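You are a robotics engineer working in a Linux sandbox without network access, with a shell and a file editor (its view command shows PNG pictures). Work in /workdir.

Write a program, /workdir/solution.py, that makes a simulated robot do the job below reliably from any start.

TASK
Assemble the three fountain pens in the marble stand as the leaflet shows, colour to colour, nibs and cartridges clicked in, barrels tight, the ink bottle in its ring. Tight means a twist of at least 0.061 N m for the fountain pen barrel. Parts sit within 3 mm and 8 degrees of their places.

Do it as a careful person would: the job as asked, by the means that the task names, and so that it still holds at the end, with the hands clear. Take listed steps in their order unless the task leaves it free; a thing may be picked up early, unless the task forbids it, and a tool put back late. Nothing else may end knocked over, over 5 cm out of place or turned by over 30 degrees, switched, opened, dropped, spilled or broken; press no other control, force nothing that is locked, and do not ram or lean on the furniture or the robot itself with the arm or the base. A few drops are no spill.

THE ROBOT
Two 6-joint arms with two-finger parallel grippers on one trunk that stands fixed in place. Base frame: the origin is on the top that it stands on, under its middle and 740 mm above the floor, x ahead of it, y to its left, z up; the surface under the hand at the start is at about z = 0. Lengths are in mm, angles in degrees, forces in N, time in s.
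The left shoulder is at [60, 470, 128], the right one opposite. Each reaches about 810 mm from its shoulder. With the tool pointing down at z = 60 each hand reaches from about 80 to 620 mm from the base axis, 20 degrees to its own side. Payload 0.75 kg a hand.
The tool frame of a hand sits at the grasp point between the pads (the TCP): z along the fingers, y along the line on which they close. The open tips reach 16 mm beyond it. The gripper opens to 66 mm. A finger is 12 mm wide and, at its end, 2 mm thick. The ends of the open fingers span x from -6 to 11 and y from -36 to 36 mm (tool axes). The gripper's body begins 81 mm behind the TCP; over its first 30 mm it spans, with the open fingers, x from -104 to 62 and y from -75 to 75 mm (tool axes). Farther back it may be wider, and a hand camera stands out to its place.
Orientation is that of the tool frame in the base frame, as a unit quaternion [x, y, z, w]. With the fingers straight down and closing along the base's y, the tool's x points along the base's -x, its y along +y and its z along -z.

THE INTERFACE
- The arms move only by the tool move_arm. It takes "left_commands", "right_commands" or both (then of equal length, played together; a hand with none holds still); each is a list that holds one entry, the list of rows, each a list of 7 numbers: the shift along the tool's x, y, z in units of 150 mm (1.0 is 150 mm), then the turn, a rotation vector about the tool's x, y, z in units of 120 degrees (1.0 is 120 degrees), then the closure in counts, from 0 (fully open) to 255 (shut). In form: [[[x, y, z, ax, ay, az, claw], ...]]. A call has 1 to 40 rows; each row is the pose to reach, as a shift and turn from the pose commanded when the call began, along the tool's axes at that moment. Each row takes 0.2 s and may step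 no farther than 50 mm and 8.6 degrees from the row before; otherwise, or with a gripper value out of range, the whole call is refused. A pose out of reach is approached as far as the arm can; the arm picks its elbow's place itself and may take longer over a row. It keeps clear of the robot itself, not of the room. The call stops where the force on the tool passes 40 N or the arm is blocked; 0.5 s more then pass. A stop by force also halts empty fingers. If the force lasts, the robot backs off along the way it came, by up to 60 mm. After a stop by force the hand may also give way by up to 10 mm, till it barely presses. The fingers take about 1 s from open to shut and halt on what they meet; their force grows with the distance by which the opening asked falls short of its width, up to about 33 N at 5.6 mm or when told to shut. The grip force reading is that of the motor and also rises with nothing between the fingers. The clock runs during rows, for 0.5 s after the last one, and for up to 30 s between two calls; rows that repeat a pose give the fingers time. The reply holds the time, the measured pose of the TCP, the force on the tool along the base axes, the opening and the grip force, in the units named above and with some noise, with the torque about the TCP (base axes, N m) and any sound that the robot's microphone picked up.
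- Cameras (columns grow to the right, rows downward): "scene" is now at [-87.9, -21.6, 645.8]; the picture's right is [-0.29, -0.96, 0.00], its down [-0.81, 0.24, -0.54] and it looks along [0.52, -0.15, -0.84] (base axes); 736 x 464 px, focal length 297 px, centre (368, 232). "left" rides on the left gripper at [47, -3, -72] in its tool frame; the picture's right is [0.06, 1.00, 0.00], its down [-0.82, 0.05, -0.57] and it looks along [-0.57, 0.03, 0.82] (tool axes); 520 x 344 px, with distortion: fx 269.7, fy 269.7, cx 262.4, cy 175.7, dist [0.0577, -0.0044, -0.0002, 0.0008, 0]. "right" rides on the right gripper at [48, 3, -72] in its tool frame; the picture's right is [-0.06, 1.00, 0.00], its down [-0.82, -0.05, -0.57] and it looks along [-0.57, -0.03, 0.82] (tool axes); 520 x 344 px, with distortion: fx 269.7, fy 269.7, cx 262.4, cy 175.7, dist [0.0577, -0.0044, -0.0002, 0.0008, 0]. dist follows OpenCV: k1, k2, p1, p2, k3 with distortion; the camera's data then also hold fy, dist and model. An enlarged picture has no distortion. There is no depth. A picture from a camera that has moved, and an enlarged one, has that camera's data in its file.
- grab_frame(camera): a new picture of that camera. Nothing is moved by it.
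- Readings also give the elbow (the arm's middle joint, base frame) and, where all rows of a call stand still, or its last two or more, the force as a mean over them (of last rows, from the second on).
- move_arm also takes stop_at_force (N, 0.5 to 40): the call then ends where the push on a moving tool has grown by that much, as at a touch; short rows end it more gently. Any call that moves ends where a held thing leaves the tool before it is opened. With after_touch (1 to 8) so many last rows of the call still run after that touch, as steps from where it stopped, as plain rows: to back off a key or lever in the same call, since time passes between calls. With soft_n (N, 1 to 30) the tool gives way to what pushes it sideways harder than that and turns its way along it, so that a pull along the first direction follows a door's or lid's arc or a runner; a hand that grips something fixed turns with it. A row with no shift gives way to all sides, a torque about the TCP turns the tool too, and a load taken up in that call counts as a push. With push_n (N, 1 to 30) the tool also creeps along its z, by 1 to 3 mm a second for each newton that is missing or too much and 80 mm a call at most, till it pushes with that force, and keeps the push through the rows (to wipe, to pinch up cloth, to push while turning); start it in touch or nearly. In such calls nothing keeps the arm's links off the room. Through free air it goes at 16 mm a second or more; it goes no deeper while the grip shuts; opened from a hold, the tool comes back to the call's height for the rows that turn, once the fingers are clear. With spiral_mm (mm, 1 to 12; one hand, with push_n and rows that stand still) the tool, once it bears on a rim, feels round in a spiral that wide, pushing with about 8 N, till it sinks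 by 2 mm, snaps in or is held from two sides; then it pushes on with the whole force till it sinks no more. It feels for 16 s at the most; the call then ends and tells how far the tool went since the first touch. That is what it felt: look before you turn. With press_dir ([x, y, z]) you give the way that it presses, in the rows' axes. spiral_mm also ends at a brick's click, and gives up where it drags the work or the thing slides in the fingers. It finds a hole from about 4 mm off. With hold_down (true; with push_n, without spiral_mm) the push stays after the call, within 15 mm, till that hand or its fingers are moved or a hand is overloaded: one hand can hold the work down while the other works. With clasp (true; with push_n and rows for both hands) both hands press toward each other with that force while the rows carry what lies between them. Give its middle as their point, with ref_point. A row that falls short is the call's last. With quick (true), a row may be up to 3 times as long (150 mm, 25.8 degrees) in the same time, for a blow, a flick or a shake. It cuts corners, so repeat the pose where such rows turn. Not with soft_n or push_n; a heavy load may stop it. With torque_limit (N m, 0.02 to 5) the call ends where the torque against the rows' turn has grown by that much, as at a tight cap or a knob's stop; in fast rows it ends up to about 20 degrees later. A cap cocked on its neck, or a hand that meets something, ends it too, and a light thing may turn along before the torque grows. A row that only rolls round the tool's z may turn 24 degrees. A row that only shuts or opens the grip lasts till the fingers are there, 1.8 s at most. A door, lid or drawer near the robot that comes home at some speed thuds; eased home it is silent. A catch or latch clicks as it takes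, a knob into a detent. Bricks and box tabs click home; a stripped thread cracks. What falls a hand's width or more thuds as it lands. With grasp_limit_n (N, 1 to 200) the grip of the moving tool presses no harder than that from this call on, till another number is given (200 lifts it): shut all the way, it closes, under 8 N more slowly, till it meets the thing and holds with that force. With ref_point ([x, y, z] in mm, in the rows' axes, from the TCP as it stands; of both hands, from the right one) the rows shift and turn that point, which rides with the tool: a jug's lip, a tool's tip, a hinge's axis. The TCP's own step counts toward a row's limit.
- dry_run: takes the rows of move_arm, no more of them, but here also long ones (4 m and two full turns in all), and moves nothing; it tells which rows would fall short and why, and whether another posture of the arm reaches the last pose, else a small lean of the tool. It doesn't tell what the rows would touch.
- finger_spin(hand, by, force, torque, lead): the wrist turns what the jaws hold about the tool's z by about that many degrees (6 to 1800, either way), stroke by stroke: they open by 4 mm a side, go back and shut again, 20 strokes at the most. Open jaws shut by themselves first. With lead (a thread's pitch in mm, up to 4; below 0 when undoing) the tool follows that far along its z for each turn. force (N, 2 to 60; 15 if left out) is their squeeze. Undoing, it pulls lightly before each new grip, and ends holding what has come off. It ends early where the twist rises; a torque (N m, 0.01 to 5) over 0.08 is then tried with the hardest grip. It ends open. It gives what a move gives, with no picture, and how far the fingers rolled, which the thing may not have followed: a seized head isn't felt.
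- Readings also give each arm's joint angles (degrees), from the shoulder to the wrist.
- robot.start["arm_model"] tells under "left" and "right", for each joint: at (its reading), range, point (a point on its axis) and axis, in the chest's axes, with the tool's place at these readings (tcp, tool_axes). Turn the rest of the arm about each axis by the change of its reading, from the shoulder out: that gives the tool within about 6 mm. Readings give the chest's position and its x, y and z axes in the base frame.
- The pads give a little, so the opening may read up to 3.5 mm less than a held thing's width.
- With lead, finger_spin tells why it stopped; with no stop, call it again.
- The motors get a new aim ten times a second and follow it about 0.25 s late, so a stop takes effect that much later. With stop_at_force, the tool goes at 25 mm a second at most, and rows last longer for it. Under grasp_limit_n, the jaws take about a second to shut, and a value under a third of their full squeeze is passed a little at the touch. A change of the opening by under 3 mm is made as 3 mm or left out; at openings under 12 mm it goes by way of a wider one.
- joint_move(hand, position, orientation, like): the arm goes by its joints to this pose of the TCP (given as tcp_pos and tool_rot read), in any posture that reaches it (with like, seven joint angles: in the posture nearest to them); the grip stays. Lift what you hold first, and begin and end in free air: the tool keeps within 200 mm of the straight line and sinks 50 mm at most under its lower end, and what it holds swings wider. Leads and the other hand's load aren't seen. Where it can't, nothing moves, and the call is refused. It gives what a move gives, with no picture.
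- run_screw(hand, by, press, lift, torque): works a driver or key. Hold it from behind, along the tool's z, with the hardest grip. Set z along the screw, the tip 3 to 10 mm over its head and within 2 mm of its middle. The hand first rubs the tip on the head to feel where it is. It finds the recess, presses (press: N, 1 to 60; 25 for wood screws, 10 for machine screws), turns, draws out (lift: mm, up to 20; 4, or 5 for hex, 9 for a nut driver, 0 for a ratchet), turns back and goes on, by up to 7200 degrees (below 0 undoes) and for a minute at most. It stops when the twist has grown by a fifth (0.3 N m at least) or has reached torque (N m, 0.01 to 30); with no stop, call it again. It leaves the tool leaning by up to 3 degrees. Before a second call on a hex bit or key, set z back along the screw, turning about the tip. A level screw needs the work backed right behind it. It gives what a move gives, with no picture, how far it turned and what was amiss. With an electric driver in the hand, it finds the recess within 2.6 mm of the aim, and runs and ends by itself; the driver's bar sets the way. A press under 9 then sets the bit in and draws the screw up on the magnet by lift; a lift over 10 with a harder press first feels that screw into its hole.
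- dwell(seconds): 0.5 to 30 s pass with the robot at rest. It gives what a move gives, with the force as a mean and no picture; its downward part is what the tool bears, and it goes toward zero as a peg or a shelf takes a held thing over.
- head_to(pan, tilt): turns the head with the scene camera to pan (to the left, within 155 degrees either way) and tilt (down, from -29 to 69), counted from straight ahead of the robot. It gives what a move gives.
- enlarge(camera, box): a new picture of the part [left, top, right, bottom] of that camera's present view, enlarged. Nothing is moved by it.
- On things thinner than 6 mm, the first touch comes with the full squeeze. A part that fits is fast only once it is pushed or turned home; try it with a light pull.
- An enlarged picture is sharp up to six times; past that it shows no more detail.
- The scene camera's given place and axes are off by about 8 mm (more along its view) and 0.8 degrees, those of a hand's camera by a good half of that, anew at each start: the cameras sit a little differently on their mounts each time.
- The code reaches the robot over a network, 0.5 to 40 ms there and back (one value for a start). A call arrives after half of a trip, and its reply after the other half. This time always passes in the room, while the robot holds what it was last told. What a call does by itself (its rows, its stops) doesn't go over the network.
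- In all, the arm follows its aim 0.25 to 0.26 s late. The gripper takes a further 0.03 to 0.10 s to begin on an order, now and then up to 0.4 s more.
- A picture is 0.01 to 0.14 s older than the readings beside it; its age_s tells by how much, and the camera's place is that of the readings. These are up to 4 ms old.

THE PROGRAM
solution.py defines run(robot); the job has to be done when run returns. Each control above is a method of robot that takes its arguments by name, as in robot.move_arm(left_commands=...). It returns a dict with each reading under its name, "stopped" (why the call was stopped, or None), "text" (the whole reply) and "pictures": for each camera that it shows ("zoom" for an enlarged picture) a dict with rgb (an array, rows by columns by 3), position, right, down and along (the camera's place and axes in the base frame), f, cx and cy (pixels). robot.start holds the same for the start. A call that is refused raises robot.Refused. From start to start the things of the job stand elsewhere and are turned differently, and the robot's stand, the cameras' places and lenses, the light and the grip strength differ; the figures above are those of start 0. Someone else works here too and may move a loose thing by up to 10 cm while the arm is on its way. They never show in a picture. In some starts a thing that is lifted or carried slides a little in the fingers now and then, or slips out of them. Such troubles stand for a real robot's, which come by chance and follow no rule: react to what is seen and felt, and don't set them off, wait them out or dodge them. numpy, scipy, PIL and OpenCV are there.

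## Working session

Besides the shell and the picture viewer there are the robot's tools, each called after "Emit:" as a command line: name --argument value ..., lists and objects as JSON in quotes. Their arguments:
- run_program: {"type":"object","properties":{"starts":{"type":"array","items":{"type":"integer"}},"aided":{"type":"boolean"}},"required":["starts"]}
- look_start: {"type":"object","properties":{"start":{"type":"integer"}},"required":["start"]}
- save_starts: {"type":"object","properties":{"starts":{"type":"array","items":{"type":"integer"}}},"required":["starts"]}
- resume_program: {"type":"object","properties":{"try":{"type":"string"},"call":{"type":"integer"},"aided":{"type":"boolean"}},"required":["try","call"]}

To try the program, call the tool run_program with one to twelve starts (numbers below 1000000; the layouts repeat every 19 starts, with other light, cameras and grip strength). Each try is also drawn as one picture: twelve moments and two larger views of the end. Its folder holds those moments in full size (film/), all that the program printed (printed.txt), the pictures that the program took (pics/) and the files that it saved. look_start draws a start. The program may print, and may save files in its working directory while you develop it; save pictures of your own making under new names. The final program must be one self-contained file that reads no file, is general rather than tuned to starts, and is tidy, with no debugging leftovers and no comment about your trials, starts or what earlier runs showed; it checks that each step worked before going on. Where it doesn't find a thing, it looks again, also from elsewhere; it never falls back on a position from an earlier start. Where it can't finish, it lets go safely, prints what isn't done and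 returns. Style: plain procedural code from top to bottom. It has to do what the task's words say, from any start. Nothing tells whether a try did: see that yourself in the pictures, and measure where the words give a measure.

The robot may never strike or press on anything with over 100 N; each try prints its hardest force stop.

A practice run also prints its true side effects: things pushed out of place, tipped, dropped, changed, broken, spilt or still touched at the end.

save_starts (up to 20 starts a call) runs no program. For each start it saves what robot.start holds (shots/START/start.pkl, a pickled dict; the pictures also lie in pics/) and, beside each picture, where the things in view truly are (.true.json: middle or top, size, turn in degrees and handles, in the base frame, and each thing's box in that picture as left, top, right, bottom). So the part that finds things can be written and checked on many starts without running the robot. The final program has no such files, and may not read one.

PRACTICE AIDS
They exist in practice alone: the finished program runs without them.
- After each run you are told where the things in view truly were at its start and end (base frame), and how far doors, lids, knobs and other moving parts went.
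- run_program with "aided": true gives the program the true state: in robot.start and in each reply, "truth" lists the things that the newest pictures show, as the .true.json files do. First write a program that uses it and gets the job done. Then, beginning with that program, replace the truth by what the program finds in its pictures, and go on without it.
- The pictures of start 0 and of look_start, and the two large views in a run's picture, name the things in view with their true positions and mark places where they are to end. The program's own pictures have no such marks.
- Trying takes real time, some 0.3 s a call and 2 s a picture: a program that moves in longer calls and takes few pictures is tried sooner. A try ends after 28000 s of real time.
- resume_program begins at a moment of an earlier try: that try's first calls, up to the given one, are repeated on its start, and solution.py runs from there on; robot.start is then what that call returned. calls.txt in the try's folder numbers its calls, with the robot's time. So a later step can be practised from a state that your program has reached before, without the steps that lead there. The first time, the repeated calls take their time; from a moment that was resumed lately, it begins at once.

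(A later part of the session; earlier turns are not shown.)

View /workdir/tmp/m.png

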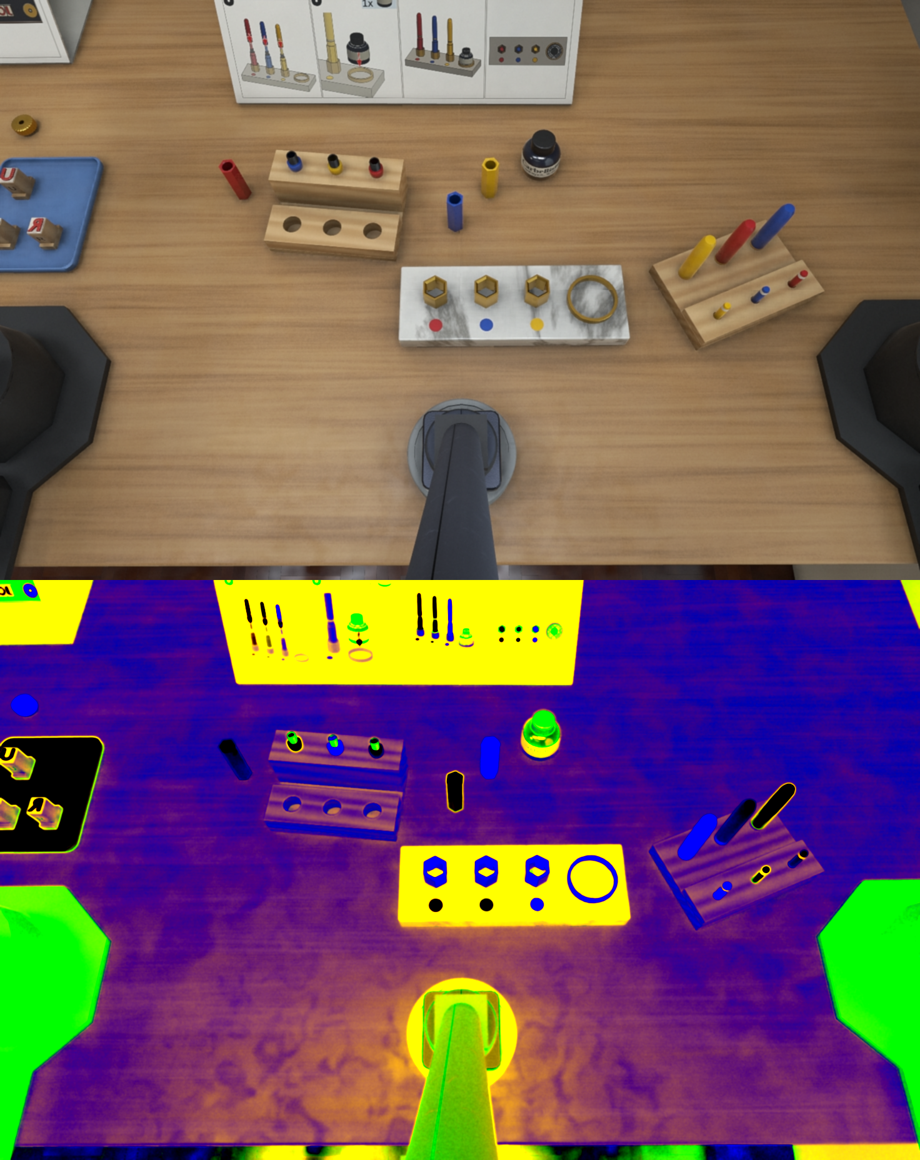

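```bash
cd /workdir; wc -l src/*.py; cat src/g_find.py; cat hp.py
```

```text
    74 src/a_geometry.py
   171 src/b_shapes.py
   214 src/c_fit.py
   187 src/d_arm.py
   172 src/dbg.py
   127 src/e_look.py
   138 src/f_plan.py
   163 src/g_find.py
    67 src/h_hands.py
   172 src/i_ready.py
   257 src/j_work.py
    91 src/k_job.py
    62 src/x0.py
     8 src/x1.py
    13 src/x2.py
    16 src/x3.py
    44 src/x4.py
    21 src/x5.py
     8 src/x6.py
  2005 total
# ---------------------------------------------------------------- finding things from afar

def wide_picture(cell, camera, focal_length):
    """One sharp picture of the middle of a camera's view, put together from four enlarged ones."""
    whole = cell['first_pictures'][camera]
    x, y = whole['cx'], whole['cy']
    height, width = np.array(whole['rgb'].shape[:2]) * min(whole['f'] / focal_length, 0.46)
    rows = [[cell['robot'].enlarge(camera=camera, box=[float(v) for v in (left, top, left + width, top + height)])['pictures']['zoom']
             for left in (x - width, x)] for top in (y - height, y)]
    return prepare({**rows[0][0], 'rgb': np.vstack([np.hstack([shot['rgb'] for shot in row]) for row in rows])}, cell['cast'][camera])


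def on_plane(picture, where, height):
    """The point at a height that a pixel shows."""
    ray = picture['pose'][:3, :3] @ np.r_[(where - picture['centre']) / picture['f'], 1]
    return picture['pose'][:3, 3] + ray * (height - picture['pose'][2, 3]) / ray[2]


def distinct(found, apart):
    """Sorts (score, pose, ...) with the best first, and leaves out what lies near a better one."""
    found = sorted(found, key=lambda entry: -entry[0])
    return [a for k, a in enumerate(found) if all(norm(a[1][:3, 3] - b[1][:3, 3]) > apart for b in found[:k])]


def flat_places(picture, height, inside, outside, yaws):
    """Where a flat pattern with bare table around it lies at a height, as (score, pose), the best first."""
    grid = np.moveaxis(np.mgrid[-100:660:4, -540:540:4, height:height + 1], 0, -1)[:, :, 0]
    covered = sample(picture['maps'][[RED, BLUE, YELLOW, WHITE]].max(0), pixels(picture, apply(inv(picture['pose']), grid)))
    covered[gaps(grid * [1, 1, 0] + [0, 0, 20], FURNITURE[1:]) < 25] = 0
    around = np.moveaxis(np.mgrid[-260:261:4, -260:261:4, 0:1], 0, -1)[:, :, 0]
    found = []
    for yaw in yaws:
        x, y, _ = np.moveaxis(apply(turn(z=-yaw), around), -1, 0)
        plus, minus = inside(x, y), outside(x, y)
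        score = cv2.filter2D(covered, -1, (plus / plus.sum() - 1.5 * minus / minus.sum()).astype(np.float32), borderType=cv2.BORDER_REPLICATE)
        place = grid[np.unravel_index(score.argmax(), score.shape)]
        found.append((score.max(), shift(*place[:2]) @ turn(z=yaw)))
    return distinct(found, 60)


def find_leaflet(picture):
    """The leaflet leans back from a straight lower edge; the hands have to keep off it."""
    def sheet(x, y):
        return (x > 0) & (x < 24) & (np.abs(y) < 210)

    def beside(x, y):
        return (x > -24) & (x < np.where(np.abs(y) > 214, 24, 0)) & (np.abs(y) < 255)

    score, pose = flat_places(picture, 0, sheet, beside, range(-45, 46, 2))[0]
    return pose if score > 0.4 else None


def find_stand(cell, picture):
    """Finds the stand, and takes out of the picture as much of the camera's error as the stand tells."""
    stand = cell['stand']

    def slab(x, y):
        return (np.abs(x) < 114) & (np.abs(y) < 38)

    def beside(x, y):
        return (np.abs(x) < 140) & (np.abs(y) < 64) & ((np.abs(x) > 126) | (np.abs(y) > 50))

    results = []
    for (_, pose), flip in product(flat_places(picture, 14, slab, beside, range(0, 180, 4))[:3], (0, 180)):
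        expected = inv(picture['pose']) @ pose @ turn(z=flip)
        start = slide_onto(picture, stand['shape'], expected, NOTHING, 20)[0]
        spread = np.diag(np.square([15, 15, 15, 1, 1, 4.0]))
        results.append(fit([(picture, stand['shape'], NOTHING)], expected, spread, start, ((8, False), (5, False), (3, False), (2, False), (1, True))))
    best = max(results, key=lambda result: result['match'])
    if best['match'] < 0.5:
        return False
    pose = picture['pose'] @ best['pose']
    ray = pose[:3, 3] - picture['pose'][:3, 3]
    correction = -ray * pose[2, 3] / ray[2]
    place = pose[:3, 3] + correction
    if stand['pose'] is not None and norm(place - stand['pose'][:3, 3]) < 8:
        correction += stand['pose'][:3, 3] - place
    picture['pose'] = shift(*correction) @ picture['pose']
    put_thing(cell, stand, upright(shift(*correction) @ pose, 0))
    return True


def sightings(picture, part, postures, solids):
    """Where a part may be in one of these postures, as (score, pose, posture), the best first. A posture holds the part's
    pose over the origin, how deep it is sunk, and whether something known has to bear it."""
    likeness = cv2.blur(picture['maps'][part['colour']], (4, 4))
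    tiles = cv2.dilate(likeness, np.ones((20, 20), np.uint8))[10::20, 10::20] > 0.6
    eye, to_camera, found = picture['pose'][:3, 3], inv(picture['pose']), []

    def under(pixel, pose, height):
        point = apply(pose, (0, 0, height))
        return shift(*on_plane(picture, pixel, point[2]) - point) @ pose

    for seed in np.argwhere(tiles)[:, ::-1] * 20 + 10:
        places = np.array([on_plane(picture, seed, height) for height in (1, 60)])
        if norm(places[1, :2] - (250, 0)) > 560 or all(is_hidden(place[None], eye, solids) for place in places):
            continue
        for posture in postures:
            pose, sunk, borne = posture
            axis = np.array([(0, 0, z) for z in np.linspace(sunk + 2, part['length'] - 2, 3)])
            pose = under(seed, pose, max(axis[1, 2], part['middle']))
            if borne and gaps(apply(pose, axis[1:] if pose[2, 2] > 0 else axis[:2]), solids).min() > part['radius'] + 8:
                continue
            seen, score = slide_onto(picture, above(part['shape'], sunk), to_camera @ pose, NOTHING, 18)
            pose = under(pixels(picture, apply(seen, axis[1])), pose, axis[1, 2])
            if score > 0.2 and not is_hidden(apply(pose, axis), eye, solids):
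                found.append((score, pose, posture))
    checked = []
    for score, pose, posture in distinct(found, 10)[:5 if len(postures) < 3 else 16]:
        tipping = 2 + lean_of(pose) / 15
        view, spread = (picture, above(part['shape'], posture[1]), NOTHING), np.diag(np.square([3, 3, 3, tipping, tipping, 20]))
        result = fit([view], to_camera @ pose, spread, to_camera @ pose, ((2, False), (1, False), (1, True)))
        checked.append((score + result['match'], pose, posture))
    return distinct(checked, 10)


def at_home(part):
    return shift(z=part['home'][0]), part['home'][1], False


def find_together(cell, picture, parts, spans):
    """The poses of upright parts that stand these distances apart, as they do in a holder."""
    best, solids = (0, None), obstacles(cell)
    for choice in product(*[sightings(picture, part, [at_home(part)], solids) for part in parts]):
        poses = [entry[1] for entry in choice]
        misfits = np.abs(np.subtract(spans_of(poses), spans))
        best = max(best, (sum(entry[0] - 0.7 for entry in choice) - misfits.sum() / 20, poses), key=lambda entry: entry[0])
    return best[1]


def spans_of(poses):
    return sorted(norm(a[:2, 3] - b[:2, 3]) for a, b in combinations(poses, 2))


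def add_holder(cell, picture, row, height):
    """A holder has two rows of three holes; its parts stand in one, and the other is darker than the table."""
    places = np.array([part['pose'][:3, 3] for part in row]) * [1, 1, 0]
    along = np.linalg.svd(places - places.mean(0))[2][0]
    poses = [shift(*places.mean(0)) @ turn(z=heading_of(along) + side) @ shift(x=29) for side in (-90, 90)]
    holes = [pixels(picture, apply(inv(picture['pose']) @ pose, [(30, y, 32) for y in (-45, 0, 45)])) for pose in poses]
    darkest = cv2.erode(picture['rgb'].min(2), np.ones((9, 9), np.uint8))
    holder = new_thing('holder', length=height, pose=poses[sample(darkest, np.array(holes)).max(1).argmin()])
    cell['things'].append(holder)
    return holder


def survey(cell, picture):
    """Looks in a picture for the parts whose places are not known yet."""
    for kind, height in (('barrel', 32), ('cartridge', 32), ('nib', 54)):
        row = [part for part in cell['parts'] if part['kind'] == kind and part['pose'] is None]
        poses = len(row) == 3 and find_together(cell, picture, row, (45, 45, 90))
        if poses:
            for part, pose in zip(row, poses):
                part['pose'] = pose
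            holders = [thing for thing in cell['things'] if thing['kind'] == 'holder' and thing['length'] == height]
            holder = holders[0] if holders else add_holder(cell, picture, row, height)
            for part in row:
                part['on'] = holder
    for part in cell['parts']:
        if part['kind'] in ('cap', 'bottle') and part['pose'] is None:
            part['pose'] = (find_together(cell, picture, [part], ()) or [None])[0]


"""Head picture of a run, put together again offline."""
exec(open('lib.py').read())
import json,glob,os
from PIL import Image
def shot(f):
    j=json.load(open(f[:-4]+'.json')); j=j.get('camera_data',j); return {**j,'rgb':np.array(Image.open(f).convert('RGB'))}
def zooms(d): return sorted(glob.glob(d+'/pics/*_zoom.png'),key=lambda f:int(os.path.basename(f).split('_')[0]))
def head(d,k=0):
    S=[shot(f) for f in zooms(d)[4*k:4*k+4]]
    return prepare({**S[0],'rgb':np.vstack([np.hstack([S[0]['rgb'],S[1]['rgb']]),np.hstack([S[2]['rgb'],S[3]['rgb']])])},colour_cast(shot(d+'/pics/000_scene.png')))
START=pickle.load(open('shots/0/start.pkl','rb'))
class R: start=START
```

```bash
cd /workdir; cat src/i_ready.py src/e_look.py
```

```text
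# ---------------------------------------------------------------- getting a hand ready

def stand_views(cell, arm):
    """Four poses, as unlike each other as the arm allows, from which its camera sees the stand."""
    stand, balls, solids = cell['stand']['pose'], hand_balls(66), obstacles(cell)
    heading, views = heading_of(stand[:3, 3] - arm['shoulder']), []
    for distance, tilts in ((125, (5, -20)), (125, (-35,)), (190, (-20, -35)), (260, (-35, -45))):
        if len(views) < 10:
            poses = [pointing_down(apply(stand, (x, 0, SLAB_TOP)), heading + yaw, tilt) @ shift(30, 0, -distance)
                     for x, yaw, tilt in product((-45, 0, 45), (-70, -35, 0, 35, 70), tilts)]
            views += [pose for pose in poses if reserve(arm, pose) > 6 and clearance(arm, [pose], balls, solids).min() > 35]
    if len(views) < 4:
        raise Setback(f"the {arm['name']} hand cannot get a view of the stand")
    best = [min(views, key=lambda pose: np.abs(joints(arm, pose)[3::2]).sum())]
    while len(best) < 4:
        best.append(max(views, key=lambda pose: min(norm(to_twist(inv(other) @ pose)) for other in best)))
    return best


def calibrate(cell, arm):
    """Finds the arm's error: with it, all views show the stand flat on the table and where it was seen before."""
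    stand, sights = cell['stand'], []
    first = upright(stand['pose'], 0)
    doubt, guesses = (14, 14, 9, 3, 3, 4), [first @ shift(x=-30), first @ shift(x=30)]
    scatter = np.diag(np.square([0.4, 0.4, 0.5, 0.25, 0.2, 0.2]))

    def misses(unknown):
        found = [unknown / [1, 1, 1, 2.5, 2.5, 2.5, 14, 10, 3, 2]]
        for sight in sights:
            seen = true_pose(arm, sight['joints'], unknown[:9]) @ arm['mount'] @ sight['pose']
            found.append(np.linalg.solve(np.linalg.cholesky(sight['spread'] + scatter), to_twist(inv(first @ turn(z=unknown[9])) @ seen)))
        return np.concatenate(found)

    set_jaws(cell, arm, 66)
    for view in stand_views(cell, arm):
        travel(cell, arm, view)
        sights.append(look(cell, arm, stand, doubt, guesses))
        solution = least_squares(misses, np.zeros(10))
        arm['error'], doubt, guesses = solution.x[:9], (6, 6, 4, 2, 2, 2), ()
        put_thing(cell, stand, first @ turn(z=solution.x[9]))
    if np.abs(solution.fun[10:]).max() > 6:
        raise Setback('the views of the stand disagree')


def make_ready(cell, arm):
    """Clears the other arm away. Before an arm's first work, measures its camera and its joints."""
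    for other in cell['arms']:
        if other is not arm or not arm['ready']:
            park(cell, other)
    cell['arm'] = arm
    if not arm['ready']:
        if not find_mount(cell, arm):
            travel(cell, arm, shift(y=-70 * arm['side']) @ tool_pose(cell, arm))
            if not find_mount(cell, arm):
                raise Setback(f"the {arm['name']} camera does not show the fingers clearly")
        calibrate(cell, arm)
        arm['ready'] = True


# ---------------------------------------------------------------- searching

def head_picture(cell, pan, tilt):
    """A picture of the table with the arms out of the way, or None if it does not show the stand."""
    for arm in cell['arms']:
        park(cell, arm)
    command(cell, 'head_to', pan=pan, tilt=tilt)
    picture = wide_picture(cell, 'scene', 1000)
    if not find_stand(cell, picture):
        return None
    if cell['leaflet']['pose'] is None:
        cell['leaflet']['pose'] = find_leaflet(picture)
    return picture


def go_and_watch(cell, spot, distances, *but):
    """Takes a hand to where its camera has a free view of a spot, along the spot's z if that is level. Gives that hand, or None."""
    balls, solids, best = hand_balls(66), obstacles(cell, *but), (np.inf, None, None)
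    for distance, arm, yaw, tilt in product(distances, cell['arms'], range(0, 360, 30), (15, 0, -15, -30)):
        pose = pointing_down(spot[:3, 3], yaw, tilt) @ shift(*-apply(arm['mount'], (0, 0, distance)))
        cost = distance / 50 + abs(tilt) / 30 + 2 * abs(turn(z=yaw)[:3, 1] @ spot[:3, 2]) + (arm is not cell['arm']) + 2 * (not arm['ready'])
        if cost < best[0]:
            cost += burden(arm, [pose], balls, solids)
            cost += 10 * (cost < best[0] and is_hidden(spot[None, :3, 3], apply(pose, arm['mount'][:3, 3]), solids))
            best = min(best, (cost, arm, pose), key=lambda entry: entry[0])
    _, arm, pose = best
    if arm:
        make_ready(cell, arm)
        set_jaws(cell, arm, 66)
        travel(cell, arm, pose)
    return arm


def lookouts(cell, near=None):
    """Pictures of the table: from the head, then from the hands, beginning near a place, and from the head turned aside."""
    yield head_picture(cell, 0, 66)
    places = [np.array(place) for place in product((150, 370), (-300, -100, 100, 300))]
    if near is not None:
        places = [near] * 3 + sorted(places, key=lambda place: norm(place - near))
    for place in places if cell['stand']['pose'] is not None else []:
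        arm = go_and_watch(cell, shift(*place, 60), (280,))
        if arm:
            arm['tried'].append(tool_pose(cell, arm))
            yield {**wide_picture(cell, arm['name'], 620), 'pose': tool_pose(cell, arm) @ arm['mount']}
    for pan in (-40, 40):
        yield head_picture(cell, pan, 56)


def find_everything(cell):
    for picture in filter(None, lookouts(cell)):
        survey(cell, picture)
        if all(part['pose'] is not None for part in cell['parts']):
            break
    if cell['stand']['pose'] is None:
        raise Setback('the stand is nowhere to be seen')


def examine(cell, part):
    """Measures from close by a part that was seen from afar, also which way round it lies. Tells whether it is there."""
    middle = shift(z=part['middle'])
    arm = go_and_watch(cell, part['pose'] @ middle, (150, 210), part)
    if arm:
        doubt = (8, 7, 7, 10, 14, 5) if lies(part) else (8, 8, 6, 6, 6, 30 if part['kind'] == 'cap' else 1)
        with suppress(Setback):
            if look(cell, arm, part, doubt, [part['pose'] @ middle @ turn(y=180) @ inv(middle)] * int(lies(part)))['match'] > 0.6:
                return True
        arm['tried'].append(tool_pose(cell, arm))
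    return False


def fallen_postures(part):
    """A part may lie on the table, the stand or a holder, or lean against one with either end up."""
    def posture(height, lean, yaw):
        rise = part['radius'] * np.sin(np.radians(lean)) - part['length'] * min(np.cos(np.radians(lean)), 0)
        return shift(z=height + rise) @ turn(z=yaw) @ turn(y=lean), 0, True

    return [posture(height, lean, yaw) for height, lean in ((0, 90), (SLAB_TOP, 90), (32, 90), (0, 52), (0, 128)) for yaw in range(0, 360, 15)]


def find_part(cell, part):
    """Searches for a part that has been moved or has fallen: it may stand as it did, stand in its seat, or lie somewhere."""
    before, holder = part['pose'], part['on'] if part['on'] and part['on']['kind'] == 'holder' else None
    near = None if before is None else apply(before, (0, 0, part['middle']))[:2]
    home, in_seat = at_home(part), (shift(z=part['seat'][0]), part['seat'][1], True)

    def promise(sighting):
        score, pose, _ = sighting
        failures = sum(norm(to_twist(inv(sought) @ pose)[:3]) < 12 for sought in part['sought'])
        return score - 0.3 * failures - (0 if near is None else 0.3 * ramp(norm(pose[:2, 3] - near), 150, 500))

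    for picture in filter(None, lookouts(cell, near)):
        for postures, least in (([home, in_seat], 1.0), (fallen_postures(part), 0.85)):
            best = max(sightings(picture, part, postures, obstacles(cell, part)), key=promise, default=None)
            if best and promise(best) > least:
                _, pose, posture = best
                part.update(pose=pose, sunk=posture[1], on=target_of(cell, part) if posture is in_seat else None)
                if examine(cell, part):
                    if holder and posture is home:
                        put_thing(cell, holder, shift(*(part['pose'] - before)[:3, 3]) @ holder['pose'])
                        part['on'] = holder
                    return
    raise Setback(f'the {name_of(part)} is nowhere to be seen')


def find_again(cell, thing):
    """What is fast in the stand is found along with the stand."""
    if not thing['fast']:
        find_part(cell, thing)
    elif not any(head_picture(cell, pan, tilt) for pan, tilt in ((0, 66), (-30, 56), (30, 56))):
        raise Setback('the stand is nowhere to be seen')
    cell['missing'] = None


# ---------------------------------------------------------------- looking with the hands

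HAND_F, HAND_CENTRE, HAND_SIZE = 272.0, np.array([262.4, 175.7]), np.array([520.0, 344.0])


def zoom_on(cell, camera, low, high, size):
    """An enlarged picture that holds the box from low to high, at most six times enlarged."""
    part = size * np.clip(((high - low) / size).max(), 1 / 6, 1)
    corner = np.clip((low + high - part) / 2, 0, size - part)
    return prepare(cell['robot'].enlarge(camera=camera, box=[*map(float, corner), *map(float, corner + part)])['pictures']['zoom'], cell['cast'][camera])


def hand_picture(cell, arm, points, margin):
    """A picture of these points in the camera's frame, with a margin in mm around them."""
    depth = np.maximum(points[:, 2:], 30)
    where, margin = points[:, :2] / depth * HAND_F + HAND_CENTRE, margin / depth * HAND_F
    low, high = np.clip((where - margin).min(0), 0, HAND_SIZE), np.clip((where + margin).max(0), 0, HAND_SIZE)
    return zoom_on(cell, arm['name'], low, high, HAND_SIZE)


def find_mount(cell, arm):
    """Finds where the camera sits on the hand from how the fingers look at several openings. Tells whether that worked."""
    views = []
    for width in (66, 40, 18):
        shape = finger_shape(set_jaws(cell, arm, width))
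        for points in (shape['edges'][:, :3], shape['edges'][shape['edges'][:, 2] > 0, :3]):
            views.append((hand_picture(cell, arm, apply(inv(arm['mount']), points), 8), shape, NOTHING))
    expected = inv(arm['stated_mount'])
    lever = twist_map(arm['stated_mount'])
    spread = lever @ np.diag(np.array([4, 4, 10, 0.5, 0.5, 0.5]) ** 2) @ lever.T
    for down, along in product((0, -6, 6), (0, 12, -12)):
        result = fit(views, expected, spread, shift(0, down, along) @ expected, ((8, False), (6, False), (4, False)) + STAGES)
        if result['match'] > 0.8:
            arm['mount'] = inv(result['pose'])
            return True
    return False


def twist_map(pose):
    """Takes a small twist in a pose's own frame to the frame that the pose is given in."""
    rotation = pose[:3, :3]
    return np.block([[rotation, np.radians(np.cross(pose[:3, 3], rotation.T).T)], [np.zeros((3, 3)), rotation]])


def in_the_way(cell, arm, tool, but):
    """Triangles, in the camera's frame, of the fingers and of the things near its view."""
    found = [apply(inv(arm['mount']), finger_shape(opening(cell, arm) - 1.5)['triangles'])]
    for thing in cell['things']:
        if thing is not but and thing['shape'] and thing['pose'] is not None:
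            pose = inv(arm['mount']) @ (thing['grip'] if thing is arm['load'] else inv(tool) @ thing['pose'])
            if pose[2, 3] > 20 and norm(pose[:3, 3]) < 400:
                found.append(apply(pose, thing['shape']['triangles']))
    return np.vstack(found)


def best_fit(picture, shape, expected, spread, blockers, reach, size):
    """The best of the fits from several starts, and from further ones while none fits well."""
    by_colour = tuple((mm, False) for mm in (8, 5) if mm < size / 20) + STAGES
    turns = [turn(z=yaw) for yaw in ((-22, -7, 8, 23) if spread[5, 5] > 15 ** 2 else (0,))]
    further = [from_twist(sign * column) for column in np.linalg.cholesky(spread).T[2:] for sign in (-1.3, 1.3)] * int(size < 150)
    best = {'match': -1}
    for k, (offset, by_edges) in enumerate(list(product(turns, (False, True))) + list(product(further, [True]))):
        if k < 2 * len(turns) or best['match'] < 0.72:
            start = slide_onto(picture, shape, expected @ offset, blockers, reach, by_edges)[0]
            result = fit([(picture, shape, blockers)], expected, spread, start, SHARP_STAGES if by_edges else by_colour)
            best = max(best, result, key=lambda entry: entry['match'])
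    return best


def measure(cell, arm, shape, expected, spread, blockers):
    """Fits a shape in the hand camera's frame, enlarging further while that helps."""
    points = outline(shape, expected, NOTHING)['point']
    if len(points) < 10:
        return {'match': 0}
    lever = twist_map(inv(shift(*points.mean(0))))[:3]
    doubt = 2.5 * np.sqrt(np.linalg.eigvalsh(lever @ spread @ lever.T)[-1]) + 1
    picture = hand_picture(cell, arm, apply(expected, points), doubt)
    size, depth = np.ptp(points, axis=0).max(), max(apply(expected, points.mean(0))[2], 30)
    result = best_fit(picture, shape, expected, spread, blockers, doubt * picture['f'] / depth, size)
    if doubt > 0.3 * size and picture['f'] < 4 * HAND_F:
        closer = hand_picture(cell, arm, apply(result['pose'], points), 4)
        starts = result['pose'], slide_onto(closer, shape, result['pose'], blockers, 3 * closer['f'] / depth, True)[0]
        sharper = max((fit([(closer, shape, blockers)], expected, spread, start, SHARP_STAGES) for start in starts), key=lambda entry: entry['match'])
        if sharper['match'] > result['match'] - 0.2:
            picture, result = closer, sharper
    if not colours_agree(picture, shape, result['pose'], blockers):
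        return {'match': 0}
    return {**result, 'joints': joints(arm, picture['pose'] @ inv(arm['stated_mount']))}


def support(result):
    """The length of outline that speaks for a fit, less the length that speaks against it."""
    return (2 * result['match'] - 1) * result['length']


def look(cell, arm, thing, doubt, guesses=()):
    """Measures a thing that is not in the hand. doubt is how far it may be off, along and about its own axes."""
    tool = tool_pose(cell, arm)
    shape, spread, blockers = above(thing['shape'], thing['sunk']), np.diag(np.square(doubt)), in_the_way(cell, arm, tool, thing)
    results = [measure(cell, arm, shape, inv(tool @ arm['mount']) @ pose, spread, blockers) for pose in (thing['pose'], *guesses)]
    result = max((result for result in results if result['match'] >= 0.45), key=support, default=None)
    if result is None:
        cell['missing'] = thing
        thing['sought'].append(thing['pose'])
        raise Setback(f'the {name_of(thing)} is not where it was')
    seen_at(cell, thing, true_pose(arm, result['joints'], arm['error']) @ arm['mount'] @ result['pose'])
    return result


def look_at_load(cell, arm):
    """Measures how the held part sits in the fingers, and searches farther where it has slid or swung."""
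    part, best = arm['load'], {'match': 0}
    blockers = apply(inv(arm['mount']), finger_shape(opening(cell, arm) - 1.5)['triangles'])
    lever, before = twist_map(inv(shift(z=-10) @ part['grip'])), part['grip']
    near, far = (2, 0.5, 2, 1.5, 4, 2), (5, 0.5, 7, 1.5, 10, 3)
    for good, doubt, swing in [(1, near, 0), (0.78, far, 0)] + [(0.6, far, swing) for swing in (20, -20, 40, -40, 60, -60)]:
        if best['match'] < good:
            expected = inv(arm['mount']) @ shift(z=10) @ turn(y=swing) @ shift(z=-10) @ before
            result = measure(cell, arm, part['shape'], expected, lever @ np.diag(np.square(doubt)) @ lever.T, blockers)
            best = max(best, result, key=lambda entry: entry['match'])
    if best['match'] < 0.45:
        raise Setback('it does not sit in the fingers as it did')
    part['grip'] = arm['mount'] @ best['pose']
    if lean_of(inv(before) @ part['grip']) > 10:
        raise Setback('it has swung in the fingers')
```

```bash
cd /workdir; cat src/a_geometry.py src/c_fit.py
```

```text
"""Assembles three fountain pens in the marble stand and sets the ink bottle in its ring.

Things are found with the head camera and measured with the hand cameras, by fitting
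the outline of a known shape to the edges in a picture. Lengths are in mm, angles in
degrees, and poses are 4 x 4 matrices. A part's origin is the middle of its lower end.
"""
from contextlib import suppress
from itertools import combinations, product

import cv2
import numpy as np
from numpy.linalg import inv, norm
from scipy.optimize import least_squares
from scipy.spatial.transform import Rotation


class Setback(Exception):
    """A step did not work and has to be tried again."""


# ---------------------------------------------------------------- poses

def shift(x=0.0, y=0.0, z=0.0):
    pose = np.eye(4)
    pose[:3, 3] = x, y, z
    return pose


def turn(x=0.0, y=0.0, z=0.0):
    pose = np.eye(4)
    pose[:3, :3] = cv2.Rodrigues(np.radians(np.array([x, y, z], float)))[0]
    return pose


def to_twist(pose):
    """A pose as six numbers: its shift and its rotation vector."""
    return np.r_[pose[:3, 3], Rotation.from_matrix(pose[:3, :3]).as_rotvec(degrees=True)]


def from_twist(twist):
    return shift(*twist[:3]) @ turn(*twist[3:])


def apply(pose, points):
    return np.asarray(points, float) @ pose[:3, :3].T + pose[:3, 3]


def unit(vectors):
    return vectors / np.maximum(norm(vectors, axis=-1, keepdims=True), 1e-9)


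def turn_between(a, b):
    """The shortest turn that takes direction a to direction b."""
    axis = np.cross(a, b)
    return turn(*unit(axis) * np.degrees(np.arctan2(norm(axis), np.dot(a, b))))


def lean_of(pose):
    return np.degrees(np.arccos(np.clip(pose[2, 2], -1, 1)))


def heading_of(vector):
    return np.degrees(np.arctan2(vector[1], vector[0]))


def upright(pose, height, pivot=0.0):
    """A pose set straight at a height, by a turn about a point on its axis."""
    return shift(*apply(pose, (0, 0, pivot))[:2], height) @ turn(z=heading_of(pose[:3, 0]))


def ramp(x, low, high):
    return np.clip((x - low) / (high - low), 0, 1)


# ---------------------------------------------------------------- fitting shapes to pictures

NOTHING = np.zeros((0, 3, 3))
WOOD = np.array([0.24, 0.32, 4.8])
STAGES = ((3, False), (2, False), (1, False), (0.6, False), (0.3, True), (0.2, True))
SHARP_STAGES = ((1, True), (0.6, True), (0.4, True), (0.3, True), (0.2, True))


def tones(rgb):
    """Red over green, green over blue, and brightness, as logarithms."""
    log = np.log(cv2.GaussianBlur(rgb.astype(np.float32), (0, 0), 1.0) + 10)
    return np.dstack([log[..., 0] - log[..., 1], log[..., 1] - log[..., 2], log.mean(2)])


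def colour_cast(shot):
    """How far a camera and the light shift the tones, told from the wooden top."""
    values = tones(shot['rgb']).reshape(-1, 3)
    wood = values[(np.abs(values - WOOD) < [0.15, 0.18, 0.6]).all(1)]
    return np.median(wood, axis=0) - WOOD if len(wood) > 1000 else np.zeros(3)


def prepare(shot, cast):
    """A picture, with a map for each material of how much every pixel looks like it."""
    rgb = shot['rgb'].astype(np.float32)
    a, b, light = np.moveaxis(tones(rgb) - cast, -1, 0)
    maps = [ramp(a - 0.7 * np.maximum(b, 0), 0.1, 0.55),
            ramp(-b - 0.3 * a, -0.1, 0.3),
            ramp(b - np.maximum(a - 0.3, 0), 0.4, 0.95),
            ramp(b, 0.1, 0.5),
            ramp(np.hypot(a - 0.03, b - 0.03), 0.35, 0.1),
            ramp(np.hypot(a, b), 0.35, 0.15) * ramp(light, 4.6, 4.0),
            ramp(np.hypot(a - 0.05, b - 0.05), 0.4, 0.15) * ramp(light, 3.9, 4.4)]
    return {'f': shot['f'], 'centre': np.array([shot['cx'], shot['cy']]) - 0.5, 'pose': camera_of(shot),
            'rgb': cv2.GaussianBlur(rgb, (0, 0), 0.7), 'maps': np.stack(maps).astype(np.float32)}


def camera_of(shot):
    u, _, v = np.linalg.svd(np.array([shot['right'], shot['down'], shot['along']]).T)
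    pose = shift(*shot['position'])
    pose[:3, :3] = u @ v
    return pose


def pixels(picture, points):
    return points[..., :2] / points[..., 2:] * picture['f'] + picture['centre']


def sample(image, where):
    where = where.astype(np.float32)
    return cv2.remap(image, where[..., 0], where[..., 1], cv2.INTER_LINEAR, borderMode=cv2.BORDER_REPLICATE)


def hidden(points, triangles):
    """Which points lie behind one of the triangles, seen from the origin."""
    a, b, c = triangles.transpose(1, 0, 2)
    volume = (np.cross(a, b) * c).sum(1)
    a, b, c, volume = (v[volume < -1e-6] for v in (a, b, c, volume))
    u, v, w = points @ np.cross(a, b).T, points @ np.cross(b, c).T, points @ np.cross(c, a).T
    return ((u < 0) & (v < 0) & (w < 0) & ((u + v + w) * 0.994 < volume)).any(1)


def chosen(table, keep):
    return {key: column[keep] for key, column in table.items()}


def outline(shape, pose, blockers):
    """The edge points that a camera at the origin sees of a shape."""
    edges = shape['edges']
    ray = unit(inv(pose)[:3, 3] - edges[:, :3])
    facing1, facing2 = (ray * edges[:, 6:9]).sum(1), (ray * edges[:, 9:12]).sum(1)
    rim = (facing1 > 0) != (facing2 > 0)
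    keep = rim | ((edges[:, 14] > 0) & (np.minimum(facing1, facing2) > 0.08))
    edges, ray, rim, first = edges[keep], ray[keep], rim[keep], facing1[keep] > 0
    outward = np.where(rim[:, None], edges[:, 6:9] + edges[:, 9:12], np.cross(edges[:, 6:9], edges[:, 3:6]))
    side = np.cross(ray, edges[:, 3:6])
    seen_length = norm(side, axis=1)
    side = unit(side * np.sign((side * outward).sum(1))[:, None]) @ pose[:3, :3].T
    points = apply(pose, edges[:, :3])
    triangles = np.vstack([apply(pose, shape['triangles']), blockers])
    visible = (points[:, 2] > 20) & (seen_length > 0.15) & ~hidden(points + 0.3 * side * rim[:, None], triangles)
    return chosen({'point': edges[:, :3], 'normal': unit(side[:, :2]), 'weight': edges[:, 15] * seen_length, 'index': np.flatnonzero(keep),
                   'inner': np.where(first, edges[:, 12], edges[:, 13]).astype(int),
                   'outer': np.where(rim, -1, edges[:, 13]).astype(int)}, visible)


def in_picture(picture, marks, pose, by_material):
    where = pixels(picture, apply(pose, marks['point']))
    keep = ((where > 4) & (where < np.array(picture['rgb'].shape[1::-1]) - 5)).all(1)
    if by_material:
        keep &= (marks['inner'] != marks['outer']) & (marks['inner'] != PLAIN)
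    return chosen({**marks, 'pixel': where}, keep)


def edge_strength(picture, marks, reach, fine):
    """How much of an edge there is along each mark's normal, in half pixels out to reach."""
    steps = np.arange(-2 * reach - 3, 2 * reach + 4) / 2
    where = marks['pixel'][:, None] + steps[None, :, None] * marks['normal'][:, None]
    if fine:
        tangent = (marks['normal'][:, ::-1] * [1, -1])[:, None]
        colour = sum(sample(picture['rgb'], where + k * tangent) for k in (-1.5, 0, 1.5)) / 3
        change = colour[:, 4:-2] - colour[:, 2:-4]
        level = np.median(colour.mean(2), axis=1, keepdims=True) + 30
        return 6 * np.sqrt(0.3 * change.mean(2) ** 2 + 2 * change.var(2)) / level
    strength = np.zeros((len(where), 4 * reach + 1), np.float32)
    for material in range(PLAIN):
        sign = ((marks['inner'] == material) * 1.0 - (marks['outer'] == material)) / np.where(marks['outer'] >= 0, 2, 1)
        if sign.any():
            likeness = sample(picture['maps'][material], where[sign != 0])
            strength[sign != 0] += (likeness[:, :-6] - likeness[:, 6:]) * sign[sign != 0, None]
    return strength


def find_edges(picture, marks, reach, fine):
    """Adds to the marks where the nearest clear edge lies, and how clear it is."""
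    strength = edge_strength(picture, marks, reach, fine)
    steps = np.arange(-2 * reach, 2 * reach + 1) / 2
    peak = np.zeros(strength.shape, bool)
    peak[:, 1:-1] = (strength[:, 1:-1] >= strength[:, :-2]) & (strength[:, 1:-1] > strength[:, 2:])
    score = np.where(peak, np.minimum(strength, 0.7) * np.exp(-0.7 * (steps / reach) ** 2), 0)
    rows, best = np.arange(len(score)), np.clip(score.argmax(1), 1, len(steps) - 2)
    a, b, c = (strength[rows, best + k] for k in (-1, 0, 1))
    offset = steps[best] + 0.5 * np.clip(0.5 * (a - c) / np.minimum(a - 2 * b + c, -1e-6), -0.5, 0.5)
    return {**marks, 'aim': (marks['pixel'] * marks['normal']).sum(1) + offset, 'clear': ramp(score[rows, best], 0.07, 0.3)}


def misfit(picture, marks, pose):
    """The marks' distances from their edges, and how a twist of the pose changes them."""
    points = apply(pose, marks['point'])
    normal, depth = marks['normal'], points[:, 2:]
    slope = np.c_[normal, -(normal * points[:, :2] / depth).sum(1)] * picture['f'] / depth @ pose[:3, :3]
    return marks['aim'] - (pixels(picture, points) * normal).sum(1), np.c_[slope, np.radians(np.cross(marks['point'], slope))]


def colour_score(picture, marks, offsets, stride):
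    """How well the marks' materials end at their edges, for each offset in the picture."""
    score = np.zeros(len(offsets))
    for material in set(marks['inner']) - {PLAIN}:
        some = chosen(marks, (marks['inner'] == material) & (marks['outer'] != material))
        if len(some['point']):
            where, across = some['pixel'][:, None] + offsets, max(2, stride) * some['normal'][:, None]
            score += some['weight'] @ (sample(picture['maps'][material], where - across) - sample(picture['maps'][material], where + across))
    return score / max(marks['weight'] @ ((marks['inner'] != PLAIN) & (marks['outer'] != marks['inner'])), 1)


def edge_score(picture, marks, offsets, stride):
    """How well the marks lie along edges of any kind, for each offset in the picture."""
    log = np.log(picture['rgb'] + 30)
    log -= 0.6 * log.mean(2, keepdims=True)
    dx, dy = cv2.Sobel(log, -1, 1, 0), cv2.Sobel(log, -1, 0, 1)
    tensor = cv2.GaussianBlur(np.dstack([(dx * dx - dy * dy).sum(2), 2 * (dx * dy).sum(2)]), (0, 0), 0.6 * stride) * stride
    x, y = marks['normal'].T
    along = (sample(tensor, marks['pixel'][:, None] + offsets) * np.c_[x * x - y * y, 2 * x * y][:, None]).sum(2)
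    return marks['weight'] @ (along / (np.abs(along) + 0.1)) / marks['weight'].sum()


def slide_onto(picture, shape, pose, blockers, reach, by_edges=False):
    """Slides a shape across the picture, by up to reach pixels, to where it fits best. Also gives how well."""
    marks = in_picture(picture, outline(shape, pose, blockers), pose, not by_edges)
    if len(marks['point']) < 10:
        return pose, 0.0
    stride = max(1.5, reach / 22)
    steps = np.arange(-reach, reach + 1, stride)
    offsets = np.stack(np.meshgrid(steps, steps), -1).reshape(-1, 2)
    marks = chosen(marks, slice(None, None, 1 + len(marks['point']) // 400))
    score = colour_score(picture, marks, offsets, stride)
    if by_edges:
        score = 0.3 * score + edge_score(picture, marks, offsets, stride)
    middle = apply(pose, marks['point'].mean(0))
    middle = middle / middle[2]
    best = (score * (1 - 0.15 * (norm(offsets, axis=1) / reach) ** 2)).argmax()
    return turn_between(middle, middle + np.r_[offsets[best] / picture['f'], 0]) @ pose, score[best]


def colours_agree(picture, shape, pose, blockers):
    """Whether a shape's coloured faces do not plainly show another part's colour. Glare makes them grey."""
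    marks = in_picture(picture, outline(shape, pose, blockers), pose, False)
    marks = chosen(marks, marks['inner'] <= YELLOW)
    if len(set(marks['inner'])) != 1:
        return True
    inside = (marks['pixel'] - 0.8 * picture['f'] / norm(pose[:3, 3]) * marks['normal'])[None]
    shares = [sample(picture['maps'][colour], inside).mean() for colour in COLOURS]
    return max(shares) < 0.3 or np.argmax(shares) == marks['inner'][0]


def fit(views, expected, spread, start, stages=STAGES):
    """Fits one pose, in the camera's frame, to views of (picture, shape, blockers).

    spread is the covariance of the twist from the expected pose. Returns the pose, its
    covariance, and the share and length of the outline that lies on edges.
    """
    pose, prior = start, inv(spread)
    information, on_edge, length = prior, 0.0, 0.0
    for reach_mm, fine in stages:
        found = []
        for picture, shape, blockers in views:
            marks = in_picture(picture, outline(shape, pose, blockers), pose, not fine)
            if len(marks['point']):
                depth = np.median(apply(pose, marks['point'])[:, 2])
                reach = max(2 if fine else 3, round(reach_mm * picture['f'] / depth))
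                found.append((picture, find_edges(picture, marks, reach, fine), reach))
        for tolerance in (0.6, 0.4, 0.3, 0.25):
            information, pull, on_edge, length = prior.copy(), -prior @ to_twist(inv(expected) @ pose), 0.0, 0.0
            for picture, marks, reach in found:
                miss, slope = misfit(picture, marks, pose)
                scale = max(0.5, reach * tolerance)
                weight = 0.25 * marks['clear'] * marks['weight'] / (scale + miss ** 2 / scale) ** 2
                information += slope.T @ (slope * weight[:, None])
                pull += slope.T @ (weight * miss)
                on_edge += marks['weight'] @ ((np.abs(miss) < max(1.0, 0.35 * reach)) & (marks['clear'] > 0.3))
                length += marks['weight'].sum()
            pose = pose @ from_twist(np.linalg.solve(information, pull))
    return {'pose': pose, 'spread': inv(information), 'match': on_edge / max(length, 1e-6), 'length': length}
```

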